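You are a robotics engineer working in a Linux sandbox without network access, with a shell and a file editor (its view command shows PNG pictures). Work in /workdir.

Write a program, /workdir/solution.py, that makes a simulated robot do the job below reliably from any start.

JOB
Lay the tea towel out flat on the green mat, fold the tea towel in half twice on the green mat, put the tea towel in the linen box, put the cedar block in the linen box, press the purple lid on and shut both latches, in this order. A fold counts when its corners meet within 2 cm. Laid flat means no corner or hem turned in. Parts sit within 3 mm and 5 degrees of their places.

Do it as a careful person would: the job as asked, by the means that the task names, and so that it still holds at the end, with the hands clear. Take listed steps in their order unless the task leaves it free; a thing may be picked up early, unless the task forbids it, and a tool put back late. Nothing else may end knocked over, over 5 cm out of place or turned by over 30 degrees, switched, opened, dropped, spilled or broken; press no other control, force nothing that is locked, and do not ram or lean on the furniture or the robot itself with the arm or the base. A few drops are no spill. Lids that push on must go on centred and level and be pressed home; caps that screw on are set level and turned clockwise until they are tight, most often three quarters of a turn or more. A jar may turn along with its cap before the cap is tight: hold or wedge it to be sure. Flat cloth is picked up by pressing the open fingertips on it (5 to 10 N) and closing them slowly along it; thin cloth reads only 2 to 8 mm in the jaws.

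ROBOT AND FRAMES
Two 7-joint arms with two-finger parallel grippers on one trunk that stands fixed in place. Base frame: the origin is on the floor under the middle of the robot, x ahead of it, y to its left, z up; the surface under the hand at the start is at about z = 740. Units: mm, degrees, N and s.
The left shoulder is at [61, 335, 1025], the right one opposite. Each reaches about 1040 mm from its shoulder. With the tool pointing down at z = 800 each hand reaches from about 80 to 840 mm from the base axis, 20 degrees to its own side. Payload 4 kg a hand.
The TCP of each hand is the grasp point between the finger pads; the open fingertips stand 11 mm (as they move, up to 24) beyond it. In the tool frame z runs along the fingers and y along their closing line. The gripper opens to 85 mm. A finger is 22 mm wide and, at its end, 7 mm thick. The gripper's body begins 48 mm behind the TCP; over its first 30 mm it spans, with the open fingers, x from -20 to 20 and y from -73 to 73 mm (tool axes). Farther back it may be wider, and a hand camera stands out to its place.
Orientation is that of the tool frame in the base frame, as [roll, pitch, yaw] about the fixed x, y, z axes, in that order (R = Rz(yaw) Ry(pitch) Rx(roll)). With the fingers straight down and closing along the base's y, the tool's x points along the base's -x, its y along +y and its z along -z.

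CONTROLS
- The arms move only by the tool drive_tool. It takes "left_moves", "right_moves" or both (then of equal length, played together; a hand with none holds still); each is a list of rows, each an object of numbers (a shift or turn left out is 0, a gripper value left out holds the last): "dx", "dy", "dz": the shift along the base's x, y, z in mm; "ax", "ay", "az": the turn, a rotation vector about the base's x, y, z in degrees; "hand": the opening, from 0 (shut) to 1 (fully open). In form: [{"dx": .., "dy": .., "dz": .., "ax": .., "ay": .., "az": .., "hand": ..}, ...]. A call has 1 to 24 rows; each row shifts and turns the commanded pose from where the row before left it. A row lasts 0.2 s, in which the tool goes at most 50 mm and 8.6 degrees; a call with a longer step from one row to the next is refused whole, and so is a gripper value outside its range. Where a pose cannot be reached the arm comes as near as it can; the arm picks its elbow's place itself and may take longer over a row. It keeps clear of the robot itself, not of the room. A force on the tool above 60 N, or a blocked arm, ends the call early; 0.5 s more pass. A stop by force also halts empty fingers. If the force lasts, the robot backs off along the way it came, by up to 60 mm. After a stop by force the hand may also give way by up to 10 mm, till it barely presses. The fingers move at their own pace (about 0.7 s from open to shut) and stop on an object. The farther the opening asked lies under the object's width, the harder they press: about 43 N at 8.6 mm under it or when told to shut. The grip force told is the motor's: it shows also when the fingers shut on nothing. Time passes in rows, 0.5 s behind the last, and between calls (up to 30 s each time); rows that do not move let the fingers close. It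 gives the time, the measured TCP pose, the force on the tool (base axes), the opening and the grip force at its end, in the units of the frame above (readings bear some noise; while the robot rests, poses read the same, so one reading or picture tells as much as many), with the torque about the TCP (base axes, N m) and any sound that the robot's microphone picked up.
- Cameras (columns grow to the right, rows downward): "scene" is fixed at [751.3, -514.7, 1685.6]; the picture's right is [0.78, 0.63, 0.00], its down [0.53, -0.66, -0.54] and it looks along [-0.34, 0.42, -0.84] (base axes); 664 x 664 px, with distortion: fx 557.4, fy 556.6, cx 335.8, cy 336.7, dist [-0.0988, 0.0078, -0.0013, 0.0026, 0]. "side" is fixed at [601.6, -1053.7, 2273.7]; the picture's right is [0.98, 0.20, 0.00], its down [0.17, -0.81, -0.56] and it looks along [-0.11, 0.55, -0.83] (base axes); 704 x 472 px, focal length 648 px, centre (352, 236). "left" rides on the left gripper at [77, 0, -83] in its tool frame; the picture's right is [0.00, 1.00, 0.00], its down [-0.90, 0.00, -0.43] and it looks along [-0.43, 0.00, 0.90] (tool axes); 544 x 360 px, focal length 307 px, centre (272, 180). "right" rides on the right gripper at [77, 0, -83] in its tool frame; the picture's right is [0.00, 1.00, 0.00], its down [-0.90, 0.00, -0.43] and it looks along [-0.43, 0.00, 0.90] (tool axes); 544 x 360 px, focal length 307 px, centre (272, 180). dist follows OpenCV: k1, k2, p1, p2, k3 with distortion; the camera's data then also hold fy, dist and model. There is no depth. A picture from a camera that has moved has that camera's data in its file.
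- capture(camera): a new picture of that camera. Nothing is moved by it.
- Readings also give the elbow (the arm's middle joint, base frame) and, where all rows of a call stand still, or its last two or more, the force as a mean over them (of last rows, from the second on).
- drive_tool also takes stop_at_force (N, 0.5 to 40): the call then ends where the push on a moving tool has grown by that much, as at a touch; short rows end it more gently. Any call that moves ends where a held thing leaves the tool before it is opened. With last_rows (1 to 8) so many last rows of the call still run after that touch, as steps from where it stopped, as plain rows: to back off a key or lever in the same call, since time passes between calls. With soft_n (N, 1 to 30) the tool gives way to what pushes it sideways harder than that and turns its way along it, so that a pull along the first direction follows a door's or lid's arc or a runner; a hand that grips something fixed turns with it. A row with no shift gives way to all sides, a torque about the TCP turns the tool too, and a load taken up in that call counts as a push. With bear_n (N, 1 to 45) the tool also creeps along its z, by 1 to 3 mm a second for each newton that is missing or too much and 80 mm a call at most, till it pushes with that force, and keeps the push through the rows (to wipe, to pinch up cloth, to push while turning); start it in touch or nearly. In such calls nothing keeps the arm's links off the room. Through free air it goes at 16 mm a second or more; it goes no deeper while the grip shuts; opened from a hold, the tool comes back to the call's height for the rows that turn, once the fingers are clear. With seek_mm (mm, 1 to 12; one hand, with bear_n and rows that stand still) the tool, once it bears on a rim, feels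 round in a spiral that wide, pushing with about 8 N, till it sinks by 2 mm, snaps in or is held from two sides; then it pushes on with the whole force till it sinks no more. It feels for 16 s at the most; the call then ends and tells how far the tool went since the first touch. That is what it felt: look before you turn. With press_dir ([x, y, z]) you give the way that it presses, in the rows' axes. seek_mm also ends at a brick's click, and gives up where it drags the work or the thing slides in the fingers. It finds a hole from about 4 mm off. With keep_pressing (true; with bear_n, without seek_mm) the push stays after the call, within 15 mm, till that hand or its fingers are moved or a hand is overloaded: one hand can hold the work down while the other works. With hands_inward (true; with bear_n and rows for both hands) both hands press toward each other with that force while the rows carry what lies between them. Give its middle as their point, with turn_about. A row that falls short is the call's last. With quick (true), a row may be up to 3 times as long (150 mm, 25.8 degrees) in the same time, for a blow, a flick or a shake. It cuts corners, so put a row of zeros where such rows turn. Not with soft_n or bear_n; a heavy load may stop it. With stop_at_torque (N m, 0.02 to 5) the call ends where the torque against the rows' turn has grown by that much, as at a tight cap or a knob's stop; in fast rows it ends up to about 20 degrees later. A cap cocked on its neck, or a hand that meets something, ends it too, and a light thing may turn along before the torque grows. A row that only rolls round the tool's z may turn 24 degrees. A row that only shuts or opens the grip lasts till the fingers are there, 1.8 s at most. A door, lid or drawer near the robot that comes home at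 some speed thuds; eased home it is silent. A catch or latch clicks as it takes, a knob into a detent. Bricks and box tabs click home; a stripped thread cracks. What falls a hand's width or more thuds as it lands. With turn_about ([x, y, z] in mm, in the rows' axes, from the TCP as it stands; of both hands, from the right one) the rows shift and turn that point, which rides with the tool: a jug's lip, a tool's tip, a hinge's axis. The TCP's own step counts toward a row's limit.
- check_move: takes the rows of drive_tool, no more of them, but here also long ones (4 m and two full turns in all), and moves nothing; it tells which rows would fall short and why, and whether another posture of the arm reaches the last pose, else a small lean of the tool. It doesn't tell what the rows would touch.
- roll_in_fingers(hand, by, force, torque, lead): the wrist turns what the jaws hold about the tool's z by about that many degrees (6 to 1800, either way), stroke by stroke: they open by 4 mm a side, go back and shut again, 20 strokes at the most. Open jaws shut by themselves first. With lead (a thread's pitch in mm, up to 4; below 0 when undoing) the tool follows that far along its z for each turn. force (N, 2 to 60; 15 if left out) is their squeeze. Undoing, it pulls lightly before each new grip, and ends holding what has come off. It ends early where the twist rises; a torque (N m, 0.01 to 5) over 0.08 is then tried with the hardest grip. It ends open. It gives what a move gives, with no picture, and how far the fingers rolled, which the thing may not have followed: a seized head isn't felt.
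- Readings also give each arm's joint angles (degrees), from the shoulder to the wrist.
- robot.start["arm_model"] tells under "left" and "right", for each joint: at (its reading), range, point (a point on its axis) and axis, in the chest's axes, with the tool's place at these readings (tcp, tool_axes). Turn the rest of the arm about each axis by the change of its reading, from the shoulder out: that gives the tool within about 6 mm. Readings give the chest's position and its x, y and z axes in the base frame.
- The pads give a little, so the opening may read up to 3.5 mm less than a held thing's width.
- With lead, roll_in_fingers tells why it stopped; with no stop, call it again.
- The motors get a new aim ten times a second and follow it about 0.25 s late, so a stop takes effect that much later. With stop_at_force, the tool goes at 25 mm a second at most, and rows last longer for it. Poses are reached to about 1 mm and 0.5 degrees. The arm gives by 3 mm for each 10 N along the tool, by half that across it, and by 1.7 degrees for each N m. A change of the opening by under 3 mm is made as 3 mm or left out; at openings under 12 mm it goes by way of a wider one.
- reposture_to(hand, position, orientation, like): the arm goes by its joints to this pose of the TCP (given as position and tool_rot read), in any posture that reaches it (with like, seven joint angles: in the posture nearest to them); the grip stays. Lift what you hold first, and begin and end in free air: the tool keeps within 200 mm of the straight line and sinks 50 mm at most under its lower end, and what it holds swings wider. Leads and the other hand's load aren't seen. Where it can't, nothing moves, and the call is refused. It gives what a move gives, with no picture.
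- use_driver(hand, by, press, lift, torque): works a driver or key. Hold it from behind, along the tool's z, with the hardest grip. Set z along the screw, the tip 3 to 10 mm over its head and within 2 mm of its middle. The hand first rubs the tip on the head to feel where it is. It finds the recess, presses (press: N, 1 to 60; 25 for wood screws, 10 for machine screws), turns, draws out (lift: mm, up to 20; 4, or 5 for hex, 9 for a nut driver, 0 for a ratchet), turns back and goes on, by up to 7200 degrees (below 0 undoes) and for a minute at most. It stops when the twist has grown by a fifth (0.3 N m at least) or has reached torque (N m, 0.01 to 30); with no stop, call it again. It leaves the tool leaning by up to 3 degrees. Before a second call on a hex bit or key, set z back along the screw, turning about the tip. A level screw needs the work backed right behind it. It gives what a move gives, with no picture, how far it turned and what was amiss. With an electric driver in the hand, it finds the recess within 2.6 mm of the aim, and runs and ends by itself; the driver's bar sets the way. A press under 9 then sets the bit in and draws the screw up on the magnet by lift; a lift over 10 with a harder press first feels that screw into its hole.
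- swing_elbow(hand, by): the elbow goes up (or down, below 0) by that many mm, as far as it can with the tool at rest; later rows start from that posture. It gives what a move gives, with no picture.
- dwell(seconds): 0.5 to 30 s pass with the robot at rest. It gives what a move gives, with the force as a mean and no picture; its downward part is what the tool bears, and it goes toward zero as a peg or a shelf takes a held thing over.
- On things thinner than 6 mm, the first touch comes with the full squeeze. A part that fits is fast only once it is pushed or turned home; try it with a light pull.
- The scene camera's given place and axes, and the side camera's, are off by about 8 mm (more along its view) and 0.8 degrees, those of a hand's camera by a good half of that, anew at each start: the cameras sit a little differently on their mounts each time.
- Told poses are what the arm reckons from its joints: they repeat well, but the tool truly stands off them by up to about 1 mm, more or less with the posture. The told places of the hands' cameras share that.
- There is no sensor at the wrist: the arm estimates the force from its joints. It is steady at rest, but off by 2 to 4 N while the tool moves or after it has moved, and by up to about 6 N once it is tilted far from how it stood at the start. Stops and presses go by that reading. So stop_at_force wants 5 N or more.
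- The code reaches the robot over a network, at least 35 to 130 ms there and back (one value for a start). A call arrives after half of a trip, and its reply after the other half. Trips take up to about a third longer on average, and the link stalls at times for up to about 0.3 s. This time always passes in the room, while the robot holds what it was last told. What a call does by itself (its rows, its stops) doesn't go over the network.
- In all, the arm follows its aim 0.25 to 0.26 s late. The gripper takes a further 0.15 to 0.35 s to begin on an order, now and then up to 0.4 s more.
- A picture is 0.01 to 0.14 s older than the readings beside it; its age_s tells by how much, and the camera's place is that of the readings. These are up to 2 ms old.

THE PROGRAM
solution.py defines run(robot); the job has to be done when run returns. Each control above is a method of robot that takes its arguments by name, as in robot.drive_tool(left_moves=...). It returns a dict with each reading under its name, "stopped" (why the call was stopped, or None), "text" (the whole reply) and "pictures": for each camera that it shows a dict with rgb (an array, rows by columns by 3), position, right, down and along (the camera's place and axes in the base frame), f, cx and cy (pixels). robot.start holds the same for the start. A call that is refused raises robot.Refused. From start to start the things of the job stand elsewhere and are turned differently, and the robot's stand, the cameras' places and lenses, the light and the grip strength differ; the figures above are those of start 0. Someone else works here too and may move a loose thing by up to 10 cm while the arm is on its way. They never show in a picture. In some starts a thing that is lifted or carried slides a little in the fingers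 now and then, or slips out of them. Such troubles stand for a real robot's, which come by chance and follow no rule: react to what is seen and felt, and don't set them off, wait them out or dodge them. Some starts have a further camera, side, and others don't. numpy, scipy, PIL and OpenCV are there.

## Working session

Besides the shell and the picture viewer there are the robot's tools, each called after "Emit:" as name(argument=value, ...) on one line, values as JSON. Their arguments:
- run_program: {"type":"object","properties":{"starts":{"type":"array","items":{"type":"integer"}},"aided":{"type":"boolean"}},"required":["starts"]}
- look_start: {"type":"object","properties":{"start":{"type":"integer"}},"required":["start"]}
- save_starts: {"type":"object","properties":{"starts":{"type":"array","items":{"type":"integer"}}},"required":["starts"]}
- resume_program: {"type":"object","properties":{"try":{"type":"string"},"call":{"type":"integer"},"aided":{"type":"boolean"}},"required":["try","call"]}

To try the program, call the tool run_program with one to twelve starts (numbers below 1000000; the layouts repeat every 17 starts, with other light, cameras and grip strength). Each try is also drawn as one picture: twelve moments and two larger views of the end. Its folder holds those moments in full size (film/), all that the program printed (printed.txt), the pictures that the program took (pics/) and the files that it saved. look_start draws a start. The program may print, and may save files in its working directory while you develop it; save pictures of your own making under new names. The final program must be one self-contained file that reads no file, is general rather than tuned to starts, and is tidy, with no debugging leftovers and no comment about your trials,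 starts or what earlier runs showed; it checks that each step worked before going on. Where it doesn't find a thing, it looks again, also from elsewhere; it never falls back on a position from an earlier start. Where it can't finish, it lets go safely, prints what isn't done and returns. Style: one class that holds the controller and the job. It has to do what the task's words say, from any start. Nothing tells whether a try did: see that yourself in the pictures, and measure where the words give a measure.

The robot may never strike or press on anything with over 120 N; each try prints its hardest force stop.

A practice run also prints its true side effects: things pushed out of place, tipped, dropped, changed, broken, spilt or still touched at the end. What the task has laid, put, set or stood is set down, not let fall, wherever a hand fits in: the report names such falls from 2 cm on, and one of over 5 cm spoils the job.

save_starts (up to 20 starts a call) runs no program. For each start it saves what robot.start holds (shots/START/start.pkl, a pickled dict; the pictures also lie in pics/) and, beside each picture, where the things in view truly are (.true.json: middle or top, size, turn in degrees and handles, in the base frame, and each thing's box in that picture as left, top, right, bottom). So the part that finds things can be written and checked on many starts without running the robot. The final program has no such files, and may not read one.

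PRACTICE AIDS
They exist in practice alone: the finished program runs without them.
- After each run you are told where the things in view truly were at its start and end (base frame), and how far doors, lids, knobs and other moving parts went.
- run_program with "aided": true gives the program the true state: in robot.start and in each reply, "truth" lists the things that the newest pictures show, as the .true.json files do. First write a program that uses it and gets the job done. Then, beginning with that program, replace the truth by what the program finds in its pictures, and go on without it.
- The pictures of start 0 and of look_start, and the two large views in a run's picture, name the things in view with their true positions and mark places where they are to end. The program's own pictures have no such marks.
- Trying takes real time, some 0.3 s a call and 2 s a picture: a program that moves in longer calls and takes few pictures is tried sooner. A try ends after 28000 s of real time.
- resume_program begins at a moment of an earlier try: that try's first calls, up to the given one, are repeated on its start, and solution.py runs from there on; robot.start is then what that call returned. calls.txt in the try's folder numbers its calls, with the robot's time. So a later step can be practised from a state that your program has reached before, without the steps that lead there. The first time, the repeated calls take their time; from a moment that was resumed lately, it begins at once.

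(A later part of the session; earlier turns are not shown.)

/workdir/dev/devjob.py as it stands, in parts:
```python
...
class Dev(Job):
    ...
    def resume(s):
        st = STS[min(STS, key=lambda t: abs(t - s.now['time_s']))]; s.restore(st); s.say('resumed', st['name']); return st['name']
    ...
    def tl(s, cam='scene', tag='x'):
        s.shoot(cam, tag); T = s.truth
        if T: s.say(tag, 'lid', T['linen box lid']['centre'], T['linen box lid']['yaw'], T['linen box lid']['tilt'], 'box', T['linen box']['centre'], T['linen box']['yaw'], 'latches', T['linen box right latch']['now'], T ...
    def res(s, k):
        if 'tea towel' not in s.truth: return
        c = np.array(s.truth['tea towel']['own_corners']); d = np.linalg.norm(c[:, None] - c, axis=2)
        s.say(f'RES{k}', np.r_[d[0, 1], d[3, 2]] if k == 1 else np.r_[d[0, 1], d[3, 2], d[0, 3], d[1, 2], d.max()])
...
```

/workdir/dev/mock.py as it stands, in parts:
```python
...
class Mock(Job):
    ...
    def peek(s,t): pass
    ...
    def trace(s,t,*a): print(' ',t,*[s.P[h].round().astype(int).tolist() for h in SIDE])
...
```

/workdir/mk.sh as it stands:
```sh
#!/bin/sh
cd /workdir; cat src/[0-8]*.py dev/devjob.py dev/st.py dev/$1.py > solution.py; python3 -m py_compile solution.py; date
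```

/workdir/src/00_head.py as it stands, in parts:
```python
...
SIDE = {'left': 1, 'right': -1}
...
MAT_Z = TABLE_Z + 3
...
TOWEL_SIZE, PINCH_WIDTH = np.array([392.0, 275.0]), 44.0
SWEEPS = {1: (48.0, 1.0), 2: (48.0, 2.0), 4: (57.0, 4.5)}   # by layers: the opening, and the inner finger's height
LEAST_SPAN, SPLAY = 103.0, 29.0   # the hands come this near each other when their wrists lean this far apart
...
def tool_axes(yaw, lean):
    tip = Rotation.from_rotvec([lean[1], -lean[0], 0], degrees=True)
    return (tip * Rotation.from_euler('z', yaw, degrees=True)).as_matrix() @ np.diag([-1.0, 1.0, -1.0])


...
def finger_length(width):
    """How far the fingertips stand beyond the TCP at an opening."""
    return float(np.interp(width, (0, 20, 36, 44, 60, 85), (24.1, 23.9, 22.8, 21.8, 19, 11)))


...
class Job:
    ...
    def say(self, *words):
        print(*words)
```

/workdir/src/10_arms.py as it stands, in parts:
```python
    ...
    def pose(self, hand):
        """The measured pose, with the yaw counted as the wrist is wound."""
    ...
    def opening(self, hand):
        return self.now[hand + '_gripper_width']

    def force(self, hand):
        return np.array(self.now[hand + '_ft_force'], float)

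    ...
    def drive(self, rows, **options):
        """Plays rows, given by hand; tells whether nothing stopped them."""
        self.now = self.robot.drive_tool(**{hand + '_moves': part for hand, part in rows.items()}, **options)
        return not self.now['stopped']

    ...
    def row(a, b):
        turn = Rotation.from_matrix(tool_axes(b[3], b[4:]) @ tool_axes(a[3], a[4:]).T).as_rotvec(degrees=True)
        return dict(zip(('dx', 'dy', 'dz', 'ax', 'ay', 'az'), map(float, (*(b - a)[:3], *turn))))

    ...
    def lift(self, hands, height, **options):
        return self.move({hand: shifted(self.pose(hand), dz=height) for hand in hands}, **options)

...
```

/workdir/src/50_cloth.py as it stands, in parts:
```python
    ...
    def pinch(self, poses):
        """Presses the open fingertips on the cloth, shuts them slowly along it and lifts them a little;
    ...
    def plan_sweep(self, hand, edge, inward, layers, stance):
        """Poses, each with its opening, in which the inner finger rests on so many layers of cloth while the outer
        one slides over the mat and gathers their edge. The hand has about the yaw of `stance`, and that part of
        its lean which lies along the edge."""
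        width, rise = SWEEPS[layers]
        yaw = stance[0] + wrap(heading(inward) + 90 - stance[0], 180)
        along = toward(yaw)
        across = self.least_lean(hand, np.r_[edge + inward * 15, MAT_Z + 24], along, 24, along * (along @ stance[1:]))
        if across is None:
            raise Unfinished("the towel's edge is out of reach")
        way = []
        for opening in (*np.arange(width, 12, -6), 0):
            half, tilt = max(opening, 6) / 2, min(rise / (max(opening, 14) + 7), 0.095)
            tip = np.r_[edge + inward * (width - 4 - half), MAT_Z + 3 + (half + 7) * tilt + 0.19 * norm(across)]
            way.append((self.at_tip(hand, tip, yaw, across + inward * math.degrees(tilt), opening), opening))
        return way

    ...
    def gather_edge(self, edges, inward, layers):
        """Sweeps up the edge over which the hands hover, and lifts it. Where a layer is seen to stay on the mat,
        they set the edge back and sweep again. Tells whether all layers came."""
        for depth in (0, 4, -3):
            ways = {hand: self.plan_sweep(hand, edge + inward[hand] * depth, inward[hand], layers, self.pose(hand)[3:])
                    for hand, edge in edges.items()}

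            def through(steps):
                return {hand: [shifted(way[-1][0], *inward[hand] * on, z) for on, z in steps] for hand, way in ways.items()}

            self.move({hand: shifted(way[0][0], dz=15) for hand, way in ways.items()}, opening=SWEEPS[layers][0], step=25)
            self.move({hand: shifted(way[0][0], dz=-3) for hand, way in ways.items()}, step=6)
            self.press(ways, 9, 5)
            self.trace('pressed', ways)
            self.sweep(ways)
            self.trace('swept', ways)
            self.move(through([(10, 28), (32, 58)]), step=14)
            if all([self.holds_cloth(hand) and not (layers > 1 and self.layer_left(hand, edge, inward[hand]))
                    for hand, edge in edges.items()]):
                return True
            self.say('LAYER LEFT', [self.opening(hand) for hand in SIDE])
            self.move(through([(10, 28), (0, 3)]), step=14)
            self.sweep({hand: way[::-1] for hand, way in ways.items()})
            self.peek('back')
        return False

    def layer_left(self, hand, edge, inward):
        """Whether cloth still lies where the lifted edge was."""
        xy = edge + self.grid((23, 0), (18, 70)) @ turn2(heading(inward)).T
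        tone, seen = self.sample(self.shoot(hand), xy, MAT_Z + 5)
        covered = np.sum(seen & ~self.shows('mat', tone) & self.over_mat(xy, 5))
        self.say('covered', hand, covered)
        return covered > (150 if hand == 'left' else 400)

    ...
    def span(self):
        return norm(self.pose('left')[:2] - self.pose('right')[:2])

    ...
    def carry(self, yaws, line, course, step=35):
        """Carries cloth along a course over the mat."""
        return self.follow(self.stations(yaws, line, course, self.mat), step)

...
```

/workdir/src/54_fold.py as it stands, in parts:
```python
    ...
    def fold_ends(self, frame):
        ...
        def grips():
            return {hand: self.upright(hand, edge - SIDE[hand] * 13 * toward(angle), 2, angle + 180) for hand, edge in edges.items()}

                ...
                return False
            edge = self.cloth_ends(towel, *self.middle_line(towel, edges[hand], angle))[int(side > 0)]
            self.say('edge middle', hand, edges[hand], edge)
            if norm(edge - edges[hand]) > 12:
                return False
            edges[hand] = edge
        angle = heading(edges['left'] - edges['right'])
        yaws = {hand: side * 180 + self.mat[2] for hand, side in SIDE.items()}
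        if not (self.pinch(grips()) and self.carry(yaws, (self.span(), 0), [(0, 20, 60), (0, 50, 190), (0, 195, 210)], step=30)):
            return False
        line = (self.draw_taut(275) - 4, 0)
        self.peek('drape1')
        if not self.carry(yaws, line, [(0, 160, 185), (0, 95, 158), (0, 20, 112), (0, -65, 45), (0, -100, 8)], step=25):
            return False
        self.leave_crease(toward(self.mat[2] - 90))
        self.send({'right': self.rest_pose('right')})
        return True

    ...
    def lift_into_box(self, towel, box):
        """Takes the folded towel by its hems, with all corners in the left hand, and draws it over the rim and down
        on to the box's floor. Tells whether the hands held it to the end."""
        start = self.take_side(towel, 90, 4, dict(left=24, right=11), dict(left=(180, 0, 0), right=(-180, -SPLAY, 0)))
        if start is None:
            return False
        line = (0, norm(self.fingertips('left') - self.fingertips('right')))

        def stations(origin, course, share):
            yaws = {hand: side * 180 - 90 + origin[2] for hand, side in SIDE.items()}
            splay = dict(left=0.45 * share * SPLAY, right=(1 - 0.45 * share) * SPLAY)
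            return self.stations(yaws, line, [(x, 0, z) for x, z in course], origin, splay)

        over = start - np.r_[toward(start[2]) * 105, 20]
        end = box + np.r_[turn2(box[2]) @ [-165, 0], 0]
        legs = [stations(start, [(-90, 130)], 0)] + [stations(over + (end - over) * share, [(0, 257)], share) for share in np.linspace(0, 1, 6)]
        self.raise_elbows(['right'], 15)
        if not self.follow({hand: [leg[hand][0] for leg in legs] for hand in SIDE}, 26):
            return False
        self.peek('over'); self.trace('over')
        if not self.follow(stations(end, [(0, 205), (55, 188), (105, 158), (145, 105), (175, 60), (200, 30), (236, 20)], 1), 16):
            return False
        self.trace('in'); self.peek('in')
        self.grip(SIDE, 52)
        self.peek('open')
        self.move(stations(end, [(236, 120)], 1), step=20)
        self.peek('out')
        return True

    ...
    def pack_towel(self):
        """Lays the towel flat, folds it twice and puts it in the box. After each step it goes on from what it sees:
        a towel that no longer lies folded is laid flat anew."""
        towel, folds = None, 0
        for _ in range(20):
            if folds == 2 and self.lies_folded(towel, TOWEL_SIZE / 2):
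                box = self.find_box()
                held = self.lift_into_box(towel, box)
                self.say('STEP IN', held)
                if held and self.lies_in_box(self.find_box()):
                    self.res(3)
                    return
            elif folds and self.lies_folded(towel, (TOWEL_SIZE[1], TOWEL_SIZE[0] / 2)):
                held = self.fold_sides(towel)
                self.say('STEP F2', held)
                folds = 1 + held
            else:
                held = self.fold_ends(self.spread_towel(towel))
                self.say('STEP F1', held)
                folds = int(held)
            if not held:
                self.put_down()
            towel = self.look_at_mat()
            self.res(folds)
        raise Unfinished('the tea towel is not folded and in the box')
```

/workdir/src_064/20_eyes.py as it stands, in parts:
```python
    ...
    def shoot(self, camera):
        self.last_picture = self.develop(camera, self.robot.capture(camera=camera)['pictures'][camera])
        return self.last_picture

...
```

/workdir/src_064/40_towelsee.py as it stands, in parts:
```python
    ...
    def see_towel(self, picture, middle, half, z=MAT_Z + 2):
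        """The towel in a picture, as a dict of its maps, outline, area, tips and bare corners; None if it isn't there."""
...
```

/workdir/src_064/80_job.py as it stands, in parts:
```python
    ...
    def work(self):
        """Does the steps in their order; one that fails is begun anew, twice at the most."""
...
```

```bash
cd /workdir && for r in 054 055 056 059 060 061; do for d in runs/${r}_*; do x=$(grep -E "RES2|RES3|STEP IN" $d/log.txt | sed -E 's/\[[0-9]+s [0-9]+r\] //; s/STEP //; s/\.[0-9]//g; s/, /,/g' | tr '\n' ' ' | cut -c1-200); case "$x" in *RES3*) echo "${d#runs/} $x";; esac; done; done; diff <(sed -n '/def lift_into_box/,/def lies_folded/p' src_056/54_fold.py) /dev/null | cut -c3-200 | head -50
```

```text
054_start51 RES2 [8,12,10,18,20] [314,-31] 87 [204,144] 28391 IN True B RES3 [149,14,6,146,152] 
054_start53 RES2 [1,3,7,9,9] [369,13] -89 [206,143] 28821 IN True B RES3 [193,3,10,188,193] 
054_start54 RES2 [6,18,14,19,21] [313,-39] -90 [203,146] 28929 IN True A RES3 [95,104,9,11,104] 
054_start57 RES2 [4,20,23,11,23] [319,-35] 88 [206,144] 28893 IN False B RES3 [16,14,28,15,28] 
055_start60 RES2 [1,0,7,6,7] [322,-37] -90 [205,144] 28911 IN True RES3 [58,21,22,65,65] 
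055_start61 RES2 [4,9,5,4,9] [321,-36] -90 [204,146] 29235 IN True RES3 [26,5,5,27,32] 
055_start63 RES2 [17,2,5,14,17] [316,11] -88 [202,145] 28758 IN True RES3 [24,16,4,11,24] 
055_start64 RES2 [7,2,10,7,10] [313,-42] -90 [206,145] 28855 IN True RES3 [16,11,12,4,17] 
055_start67 RES2 [36,6,2,38,38] [373,12] -90 [204,147] 28804 IN True RES3 [41,5,7,32,41] 
056_start16 RES2 [3,8,13,18,18] IN True RES3 [52,16,54,36,54] 
059_start1 RES2 [6,5,9,14,14] IN True RES3 [20,10,19,46,46] 
059_start12 RES2 [5,10,10,12,12] IN True RES3 [20,14,22,44,44] 
059_start22 RES2 [3,5,9,14,14] IN True RES3 [44,24,7,24,45] 
059_start3 RES2 [4,3,9,12,12] IN True RES3 [25,15,4,13,25] 
059_start7 RES2 [5,12,7,17,17] IN True RES3 [11,2,32,41,42] 
059_start8 RES2 [4,2,13,16,16] IN True RES3 [56,3,4,56,57] 
060_start1 RES2 [5,11,20,25,29] IN True RES3 [13,15,25,31,36] 
061_start72 RES2 [2,1,16,16,16] IN True RES3 [189,7,13,188,189] 
061_start74 RES2 [3,7,5,13,13] IN True RES3 [184,33,3,187,187] 
061_start79 RES2 [5,3,18,17,18] IN True RES3 [29,7,21,30,30] 
061_start80 RES2 [3,5,6,7,8] IN True RES3 [161,11,21,157,164] 
31d0
    def lift_into_box(self, towel, box):
        """Takes the folded towel by its first crease, from which all layers hang, and draws it down on to the box's
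        floor, so that the loose edges trail. Tells whether the hands held it to the end."""
        splay, drop = dict(left=22, right=6), 162
        start = self.take_side(towel, -90, 3.5, dict(left=21, right=21),
                               {hand: (side * 180, -side * splay[hand], 0) for hand, side in SIDE.items()})
        if start is None:
            return False
        tips = [self.backed(self.pose(hand), -finger_length(0))[:2] for hand in SIDE]

        def stations(origin, course):
            yaws = {hand: side * 180 + 90 + origin[2] for hand, side in SIDE.items()}
            return self.stations(yaws, (0, norm(tips[0] - tips[1])), course, origin, splay)

        over = start - np.r_[toward(start[2]) * 125, 0]
        end = box + np.r_[turn2(box[2]) @ [-106, -6], 0]
        swing = [stations(over + (end - over) * share, [(0, 0, drop + 95)]) for share in np.linspace(0, 1, 6)]
        if not self.follow(stations(start, [(-110, 0, 130), (-125, 0, drop + 95)]), 25):
            return False
        self.peek('up'); self.trace('up')
        if not self.follow({hand: [ways[hand][0] for ways in swing] for hand in SIDE}, 28):
            return False
        self.peek('over'); self.trace('over')
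        if not self.follow(stations(end, [(0, 0, drop + 12), (30, 0, drop - 6), (76, 0, drop - 42), (146, 0, 48), (170, 0, 20)]), 16):
            return False
        self.trace('in'); self.peek('in')
        self.grip(SIDE, 22)
        self.move(stations(end, [(170, 0, 120)]), step=20)
        return True

    def lies_folded(self, towel, size):
```

```bash
cd /workdir && cat > dev/e63.py <<'E'
def run(robot):
    s = Dev(robot); s.resume()
    try:
        t = s.see_towel(s.shoot('left'), s.mat[:2], (230, 290))
        s.places['box'] = box = s.mat + [35, -348, 0]
        def rep(tag):
            out = []
            for h in SIDE:
                p = s.pose(h); A = tool_axes(p[3], p[4:]); w = s.opening(h)
                tip = p[:3] + A[:, 2] * finger_length(w); y = A[:, 1] * np.sign(A[1, 1])
                out += [h[0], round(w, 1), 'F', s.force(h)[1:], 'outer', round(float((tip + y * (w / 2 + 7))[2] - MAT_Z), 2), 'inner', round(float((tip - y * w / 2)[2] - MAT_Z), 2), p[4:]]
            s.say(tag, *out[:9])
        def press(hands, force, rows=7):
            s.lift(hands, 7, step=6); rep('up')
            for k in range(7):
                s.drive({h: [{'dz': -1.5}, {}] for h in hands}); rep('down')
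            raise TimeoutError
        s.press = press
        s.lift_into_box(t, box)
    except Exception:
        import traceback; s.say(traceback.format_exc()[-100:])
E
./mk.sh e63
```

```text
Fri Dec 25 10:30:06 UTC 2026
```

Emit:
resume_program(try="061_start72", call=127, aided=true)

```text
start 72: the program ran to its end; ended at 285 s after 14 calls; force stops 0; side effects: tea towel is still touched; picture: runs/067_start72/film.png
truly, at the start (base frame, mm): tea towel middle [728.0, 49.0, 762.0], its own corners [[764.0, 155.0, 741.0], [674.0, 38.0, 742.0], [698.0, -61.0, 741.0], [778.0, 97.0, 742.0]], 18% lying open; green mat top [390.0, 30.0, 743.0], turned -90.0 degrees; linen box top [425.0, -318.0, 744.0], turned -180.0 degrees; cedar block middle [720.0, 334.0, 749.0], turned -77.0 degrees; linen box lid middle [390.0, 388.0, 749.0], turned -180.0 degrees; linen box middle [425.0, -318.0, 775.0], turned -180.0 degrees; linen box left latch middle [589.0, -318.0, 784.0], turned to 118.0 degrees (shut 0.0, open 120.0); linen box right latch middle [262.0, -318.0, 784.0], turned to 118.0 degrees (shut 0.0, open 120.0); tennis ball middle [703.0, -185.0, 778.0], turned 106.0 degrees; ball dish middle [703.0, -185.0, 755.0], turned -74.0 degrees
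truly, at the end (base frame, mm): tea towel middle [315.0, 16.0, 747.0], its own corners [[255.0, 111.0, 746.0], [255.0, 109.0, 744.0], [247.0, 104.0, 752.0], [243.0, 104.0, 751.0]], 27% lying open; green mat top [390.0, 30.0, 743.0], turned -90.0 degrees; linen box top [425.0, -318.0, 744.0], turned -180.0 degrees; cedar block middle [720.0, 334.0, 749.0], turned -77.0 degrees; linen box lid middle [390.0, 388.0, 749.0], turned -180.0 degrees; linen box right latch middle [262.0, -318.0, 784.0], turned to 118.0 degrees (shut 0.0, open 120.0); linen box middle [425.0, -318.0, 775.0], turned -180.0 degrees; tennis ball middle [703.0, -185.0, 778.0], turned 106.0 degrees; ball dish middle [703.0, -185.0, 755.0], turned -74.0 degrees
truly, parts that move: linen box left latch turns from 0 (shut) to 120 (open) degrees: 118 at the start, 118 to 118 on the way, 118 at the end; linen box right latch turns from 0 (shut) to 120 (open) degrees: 118 at the start, 118 to 118 on the way, 118 at the end
```

```bash
cd /workdir && cat runs/067_start72/log.txt | cut -c1-200 | grep -E "up|down"
```

```text
[278s 33r] up l 56.8 F [0.0, 0.9] outer 7.0 inner 11.7 [0.3, -4.2]
[278s 37r] down l 56.8 F [-0.4, 1.7] outer 5.9 inner 10.4 [0.2, -4.1]
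[280s 41r] down l 56.8 F [-1.1, 1.8] outer 4.6 inner 9.1 [0.2, -4.1]
[280s 45r] down l 56.8 F [-0.6, 2.1] outer 2.7 inner 7.2 [0.2, -4.1]
[282s 52r] down l 56.8 F [-0.4, 2.2] outer 1.6 inner 6.3 [0.2, -4.2]
[283s 57r] down l 56.8 F [-0.4, 3.5] outer 0.3 inner 5.0 [0.2, -4.2]
[284s 63r] down l 57.3 F [-0.1, 7.0] outer -0.0 inner 4.7 [0.3, -4.2]
[285s 69r] down l 57.3 F [0.3, 10.4] outer -0.1 inner 4.5 [0.3, -4.1]
```

```bash
cd /workdir && python3 - <<'E'
def sub(f, a, b):
    t = open(f).read(); assert t.count(a) == 1, (f, a, t.count(a)); open(f, 'w').write(t.replace(a, b))
f = 'src/50_cloth.py'
sub(f, "across + inward * math.degrees(tilt), opening), opening))", "across + inward * math.degrees(tilt), min(width, opening + 12)), opening))")
sub(f, "its lean which lies along the edge.\"\"\"", "its lean which lies along the edge. It rises later than the shutting fingers lengthen, since they may lag.\"\"\"")
sub(f, "self.press(ways, 9, 5)", "self.press(ways, 11, 5)")
sub('src/00_head.py', "4: (57.0, 4.5)", "4: (57.0, 4.0)")
E
cat > dev/e62.py <<'E'
import os, re
def run(robot):
    s = Dev(robot); s.resume()
    n = int(re.search(r'(\d+)_start', os.getcwd()).group(1)) if re.search(r'(\d+)_start', os.getcwd()) else 0
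    s.say('run', n, os.getcwd())
    try:
        t = s.see_towel(s.shoot('left'), s.mat[:2], (230, 290))
        s.places['box'] = box = s.mat + [35, -348, 0]
        old = s.layer_left
        def layer_left(*a):
            if old(*a): raise TimeoutError
        s.layer_left = layer_left
        if LAG:
            def sweep(ways):
                rows = {}
                for hand, way in ways.items():
                    r = [s.row(a, b) for (a, _), (b, _) in zip(way, way[1:])] + [{} for _ in range(5)]
                    for k, (_, o) in enumerate(way[1:]): r[k + LAG]['hand'] = float(o / 85)
                    rows[hand] = r
                s.drive(rows)
            s.sweep = sweep
        s.say('IN', s.lift_into_box(t, box))
        s.shoot('scene'); s.res(3)
    except Exception:
        import traceback; s.say(traceback.format_exc()[-100:])
LAG = 1
E
./mk.sh e62
```

```text
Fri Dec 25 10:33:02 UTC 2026
```

Emit:
resume_program(try="061_start72", call=127, aided=true)

```text
start 72: the program ran to its end; ended at 303 s after 22 calls; force stops 0; side effects: none; picture: runs/068_start72/film.png
truly, at the start (base frame, mm): tea towel middle [728.0, 49.0, 762.0], its own corners [[764.0, 155.0, 741.0], [674.0, 38.0, 742.0], [698.0, -61.0, 741.0], [778.0, 97.0, 742.0]], 18% lying open; green mat top [390.0, 30.0, 743.0], turned -90.0 degrees; linen box top [425.0, -318.0, 744.0], turned -180.0 degrees; cedar block middle [720.0, 334.0, 749.0], turned -77.0 degrees; linen box lid middle [390.0, 388.0, 749.0], turned -180.0 degrees; linen box middle [425.0, -318.0, 775.0], turned -180.0 degrees; linen box left latch middle [589.0, -318.0, 784.0], turned to 118.0 degrees (shut 0.0, open 120.0); linen box right latch middle [262.0, -318.0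, 784.0], turned to 118.0 degrees (shut 0.0, open 120.0); tennis ball middle [703.0, -185.0, 778.0], turned 106.0 degrees; ball dish middle [703.0, -185.0, 755.0], turned -74.0 degrees
truly, at the end (base frame, mm): tea towel middle [448.0, -324.0, 750.0], its own corners [[529.0, -262.0, 745.0], [537.0, -271.0, 744.0], [538.0, -262.0, 765.0], [535.0, -262.0, 763.0]], 26% lying open; green mat top [390.0, 30.0, 743.0], turned -90.0 degrees; linen box top [429.0, -318.0, 744.0], turned 180.0 degrees; cedar block middle [720.0, 334.0, 749.0], turned -77.0 degrees; linen box lid middle [390.0, 388.0, 749.0], turned -180.0 degrees; linen box middle [429.0, -318.0, 775.0], turned 180.0 degrees; linen box left latch middle [592.0, -318.0, 784.0], turned to 118.2 degrees (shut 0.0, open 120.0); tennis ball middle [703.0, -185.0, 778.0], turned 106.0 degrees; linen box right latch middle [265.0, -317.0, 784.0], turned to 118.2 degrees (shut 0.0, open 120.0); ball dish middle [703.0, -185.0, 755.0], turned -74.0 degrees; yellow t-shirt middle [725.0, -584.0, 776.0], its own corners (two of the hem, then the upper outer ends) [[656.0, -586.0, 745.0], [713.0, -584.0, 745.0], [753.0, -681.0, 745.0], [664.0, -506.0, 750.0]], the middle of its top edge [832.0, -599.0, 746.0], 21% lying open; wash basket middle [730.0, -595.0, 777.0], turned -90.0 degrees
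truly, parts that move: linen box left latch turns from 0 (shut) to 120 (open) degrees: 118 at the start, 118 to 118.2 on the way, 118.2 at the end; linen box right latch turns from 0 (shut) to 120 (open) degrees: 118 at the start, 118 to 118.2 on the way, 118.2 at the end
```

```bash
cd /workdir && cat runs/068_start72/log.txt | sed -E 's/ j=\[[^]]*\]//g' | cut -c1-200 | grep -v look_ | tail -17
```

```text
[272s 9r] side left [266.1, 109.7] [261.6, 109.6]
[272s 11r] side right [371.2, 114.1] [364.7, 114.3]
[278s 31r] pressed L [263,85,765,183,0,-4] z=764.7 F=[-1.3,1.4,12.2] w=57.5 g=3 R [375,92,767,-178,-28,-5] z=766.7 F=[0.4,-0.7,11.3] w=58.4 g=3 
[283s 59r] swept L [264,64,770,182,0,-5] z=770.3 F=[-0.1,6.6,18.6] w=12.7 g=39 R [377,72,771,-178,-28,-6] z=770.8 F=[-0.7,4.3,11.9] w=6.9 g=35 
[285s 74r] cap 4 left layer_left [[260,28,807],[264,29,793],[259,32,838],[261,31,820]] 0.2 838.0
[285s 74r] covered left 0
[285s 76r] cap 5 right layer_left [[260,28,807],[264,29,793],[259,32,838],[261,31,820]] 0.2 838.0
[285s 76r] covered right 296
[291s 116r] cap 6 scene over [[259,-264,1006],[261,-271,993],[259,-255,1036],[259,-261,1020]] 0.1 1040.0
[291s 116r] over L [258,-263,1023,90,0,-13] z=1022.9 F=[1.2,-1.4,-0.8] w=5.6 g=26 R [261,-375,1024,-270,0,16] z=1023.5 F=[0.0,5.6,-1.2] w=4.8 g=26 
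[298s 158r] in L [495,-262,787,90,0,-13] z=786.7 F=[0.9,-1.8,-0.6] w=5.6 g=26 R [496,-375,788,-270,0,16] z=787.6 F=[0.4,4.9,1.5] w=4.8 g=25 
[298s 160r] cap 7 scene in [[496,-264,770],[498,-271,757],[496,-254,799],[497,-260,784]] 0.2 805.0
[300s 171r] cap 8 scene open [[521,-259,752],[536,-271,744],[520,-262,787],[518,-264,774]] 0.2 791.0
[303s 178r] cap 9 scene out [[529,-262,745],[537,-271,744],[538,-262,765],[535,-262,763]] 0.3 772.0
[303s 178r] IN True
[303s 180r] cap 10 scene run [[529,-262,745],[537,-271,744],[538,-262,765],[535,-262,763]] 0.3 772.0
[303s 180r] RES3 [12.1, 3.6, 19.0, 22.9, 22.9]
```

```bash
cd /workdir && for r in 061_start72 061_start74 061_start80 061_start71 061_start79 061_start70; do echo == $r; sed -n '/STEP F2 True/,$p' runs/$r/log.txt | grep -E "cap .*(left layer_left|back|look_at_mat)|covered|STEP IN" | cut -d']' -f2- | sed -E 's/ cap [0-9]+ //; s/ 0\.[0-9] [0-9.]+$//' | head -12 | cut -c1-90 | tr '\n' '|' | sed 's/covered //g; s/layer_left/LL/g'; echo; done
```

```text
== 061_start72
left look_at_mat [[255,111,746],[255,109,744],[243,103,754],[242,104,753]]|left LL [[261,37,804],[301,96,744],[252,38,832],[262,40,824]]| left 627| right 644|scene back [[259,86,744],[298,99,744],[252,91,770],[256,93,766]]|left LL [[262,31,803],[317,87,744],[255,34,834],[264,35,826]]| left 196| right 333| STEP IN True|
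== 061_start74
left look_at_mat [[252,63,745],[253,60,744],[255,68,754],[251,68,748]]|left LL [[280,49,761],[286,55,744],[259,-3,812],[246,-4,805]]| left 1333| right 347|scene back [[264,62,747],[278,58,744],[274,62,767],[253,47,747]]|left LL [[261,-9,806],[286,39,770],[265,-7,819],[254,-10,803]]| left 219| right 2| STEP IN True|
== 061_start80
left look_at_mat [[254,111,747],[254,111,744],[255,108,751],[250,109,751]]|left LL [[258,39,800],[283,93,758],[264,38,831],[252,44,815]]| left 969| right 1|scene back [[257,88,744],[270,107,744],[267,95,768],[254,99,760]]|left LL [[258,34,803],[310,86,744],[264,36,831],[264,36,826]]| left 329| right 345| STEP IN True|
== 061_start71
left look_at_mat [[253,63,746],[258,61,744],[262,59,760],[253,60,748]]|left LL [[254,-11,800],[289,51,744],[269,-8,830],[253,-10,803]]| left 1140| right 148|scene back [[260,49,744],[267,58,744],[268,45,770],[252,46,751]]|left LL [[263,-13,801],[302,39,749],[266,-12,832],[252,-13,806]]| left 516| right 529|scene back [[261,54,744],[304,40,749],[267,48,763],[252,46,746]]|left LL [[262,-8,802],[306,46,746],[270,-6,831],[255,-6,803]]| left 755| right 854|
== 061_start79
left look_at_mat [[353,114,745],[355,109,744],[353,108,761],[352,105,761]]|left LL [[356,43,802],[394,101,746],[357,45,832],[360,46,823]]| left 809| right 530|scene back [[354,90,744],[374,108,744],[359,91,774],[358,94,769]]|left LL [[355,39,803],[416,86,762],[359,41,834],[361,43,827]]| left 183| right 16| STEP IN True|
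== 061_start70
left look_at_mat [[302,113,745],[305,108,744],[280,98,753],[298,108,747]]|left look_at_mat [[560,48,744],[567,-8,754],[443,198,745],[452,177,744]]|
```

```bash
cd /workdir && python3 - <<'E'
def sub(f, a, b):
    t = open(f).read(); assert t.count(a) == 1, (f, a, t.count(a)); open(f, 'w').write(t.replace(a, b))
f = 'src/50_cloth.py'
sub(f, "(150 if hand == 'left' else 400)", "(150 if hand == 'left' else 500)")
sub(f, "        for depth in (0, 4, -3):\n", "        for depth in (0, 4, -3) if layers < 4 else (0,):\n")
sub(f, "they set the edge back and sweep again.", "they set the edge back and, unless it is a thick one, sweep again.")
f = 'src/54_fold.py'
sub(f, "(145, 105), (175, 60), (200, 30), (236, 20)]", "(145, 105), (172, 60), (195, 30), (224, 20)]")
sub(f, "[(236, 120)]", "[(224, 120)]")
sub(f, "                    self.res(3)\n                    return\n", "                    self.res(3)\n                    return\n                folds = 0\n")
sub(f, "        self.peek('open')\n", "")
sub(f, "        self.peek('out')\n", "")
sub(f, "        self.trace('in'); self.peek('in')\n", "        self.trace('in')\n")
E
cat > dev/e64.py <<'E'
def run(robot):
    s = Dev(robot); s.limit = 480
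    try:
        s.work(); s.tl(); s.res(5)
    except Exception:
        import traceback; s.say(traceback.format_exc()[-600:])
E
./mk.sh e64; cat dev/mock.py | head -20
```

```text
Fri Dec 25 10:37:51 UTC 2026
import sys; sys.path.insert(0,'/workdir/dev')
from off import *
class Mock(Job):
    def __init__(s,mat):
        Job.__init__(s,types.SimpleNamespace(start=pickle.load(open('/workdir/shots/0/start.pkl','rb')))); s.mat=np.array(mat,float); s.P={h:s.rest_pose(h) for h in SIDE}; s.log=[]; s.places['box']=s.mat+[35,-348,0]
    def pose(s,h): return s.P[h].copy()
    def move(s,ways,*a,**o):
        for h,w in ways.items():
            for p in np.atleast_2d(w):
                if not s.reaches(h,p[:3],p[4:]): print('   NOREACH',h,p.round())
                wd=SIDE[h]*(p[3]-s.bearing(h,p))
                if not 8<wd<345: print('   WOUND',h,p.round(),round(wd))
            s.P[h]=np.atleast_2d(w)[-1].astype(float)
        return True
    def drive(s,rows,**o): return True
    def send(s,p,**o): return s.move(p)
    def sweep(s,ways): s.move({h:w[-1][0] for h,w in ways.items()})
    def holds_cloth(s,h): return True
    def layer_left(s,*a): return False
    def look_close(s,h): return s.T
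```

```bash
cd /workdir && sed -n 20,60p dev/mock.py; sed -i "s/    def holds_cloth(s,h): return True/    def holds_cloth(s,h): return True\n    def raise_elbows(s,*a): pass/" dev/mock.py; timeout 300 python3 dev/mock.py 2>&1 | cut -c1-150 | tail -30
```

```text
    def look_close(s,h): return s.T
    def corner_again(s,h,c,w): return c
    def draw_taut(s,l): return l
    def peek(s,t): pass
    def say(s,*a): pass
    def trace(s,t,*a): print(' ',t,*[s.P[h].round().astype(int).tolist() for h in SIDE])
def rect(j,mid,size):
    xy=j.grid(j.mat[:2],(230,290)); c=np.all(np.abs(xy-mid)<np.array(size)/2,axis=2); o=xy[c&~ndimage.binary_erosion(c)]
    return dict(xy=xy,cloth=c,outline=o,area=c.sum(),hidden=np.zeros(len(o),bool),corners=[])
if __name__=='__main__':
  for mat in ((390,-20,0),(390,30,0),(490,-20,0),(490,30,0)):
    j=Mock(mat); j.variant=1; print(mat); j.T=rect(j,j.mat[:2]+[-72,-17],(144,204)); print(j.lift_into_box(j.T,j.mat+[35,-348,0]))
    j=Mock(mat); j.trace=lambda *a:0; j.T=rect(j,j.mat[:2]+[0,-17],(284,204)); print(j.fold_sides(j.T))
    j=Mock(mat); j.trace=lambda *a:0; j.T=rect(j,j.mat[:2]+[-8,0],(276,394)); j.turn_over(j.towel_frame(j.T)); print(j.P['left'].round())
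    j=Mock(mat); j.T=rect(j,j.mat[:2]+[-8,0],(276,394)); j.shoot=lambda h: print('   ',h,j.P[h].round()); j.see_towel=lambda *a: None; j.standing_corners(j.towel_frame(j.T))
(390, -20, 0)
  pressed [271, 41, 765, 180, 0, -4] [387, 41, 768, -180, -29, -4]
  swept [271, 16, 771, 180, 0, -5] [390, 16, 773, -180, -29, -5]
  over [260, -309, 1023, 90, 0, -13] [260, -428, 1023, -270, 0, 16]
  in [484, -308, 786, 90, 1, -15] [484, -428, 786, -270, 0, 16]
True
True
[485. 168. 885.  90.   0.   0.]
Traceback (most recent call last):
  File "/workdir/dev/mock.py", line 35, in <module>
    j=Mock(mat); j.T=rect(j,j.mat[:2]+[-8,0],(276,394)); j.shoot=lambda h: print('   ',h,j.P[h].round()); j.see_towel=lambda *a: None; j.standing_corn
                                                                                                                                       ^^^^^^^^^^^^^^^
AttributeError: 'Mock' object has no attribute 'standing_corners'
```

```bash
cd /workdir && sed -i "s/j.standing_corners(j.towel_frame(j.T))/j.lies_down(j.towel_frame(j.T)['corners'][2],5)/" dev/mock.py; timeout 300 python3 dev/mock.py 2>&1 | cut -c1-150 | grep -E "NOREACH|WOUND|Error|False|^\(| in "
```

```text
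(390, -20, 0)
  in [484, -308, 786, 90, 1, -15] [484, -428, 786, -270, 0, 16]
(390, 30, 0)
  in [484, -259, 786, 90, 0, -13] [484, -378, 786, -270, 0, 16]
(490, -20, 0)
  in [580, -305, 785, 90, 9, -24] [584, -428, 786, -270, 0, 16]
(490, 30, 0)
   NOREACH right [ 487.   91.  786. -180.  -29.   -4.]
   NOREACH right [ 487.   91.  768. -180.  -29.   -4.]
   NOREACH right [ 490.   66.  773. -180.  -29.   -5.]
   NOREACH right [ 490.   56.  801. -180.  -29.   -5.]
  in [582, -257, 786, 90, 4, -18] [584, -378, 786, -270, 0, 16]
```

```bash
cd /workdir && python3 - <<'E'
def sub(f, a, b):
    t = open(f).read(); assert t.count(a) == 1, (f, a, t.count(a)); open(f, 'w').write(t.replace(a, b))
f = 'src/54_fold.py'
sub(f, "        if not (self.pinch(grips()) and self.carry(yaws, (self.span(), 0), [(0, 20, 60), (0, 50, 190), (0, 195, 210)], step=30)):",
       "        crease = np.clip(-120 - self.mat[1], -140, -100)   # where both hands will reach the hems\n        if not (self.pinch(grips()) and self.carry(yaws, (self.span(), 0), [(0, 20, 60), (0, 50, 190), (0, crease + 295, 210)], step=30)):")
sub(f, "[(0, 160, 185), (0, 95, 158), (0, 20, 112), (0, -65, 45), (0, -100, 8)]", "[(0, crease + y, z) for y, z in ((260, 185), (195, 158), (120, 112), (35, 45), (0, 8))]")
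E
sed -i "s/\[-72,-17\]/[-72,-17-40*(mat[1]>0)]/; s/\[0,-17\]/[0,-17-40*(mat[1]>0)]/" dev/mock.py; timeout 300 python3 dev/mock.py 2>&1 | cut -c1-150 | grep -E "NOREACH|WOUND|Error|False|^\(|pressed"; ./mk.sh e64
```

```text
(390, -20, 0)
  pressed [271, 41, 765, 180, 0, -4] [387, 41, 768, -180, -29, -4]
(390, 30, 0)
  pressed [271, 51, 765, 180, 0, -4] [387, 51, 768, -180, -29, -4]
(490, -20, 0)
  pressed [371, 41, 765, 180, 0, -4] [487, 41, 768, -180, -29, -4]
(490, 30, 0)
  pressed [371, 51, 765, 180, 0, -4] [487, 51, 768, -180, -29, -4]
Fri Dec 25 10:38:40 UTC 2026
```

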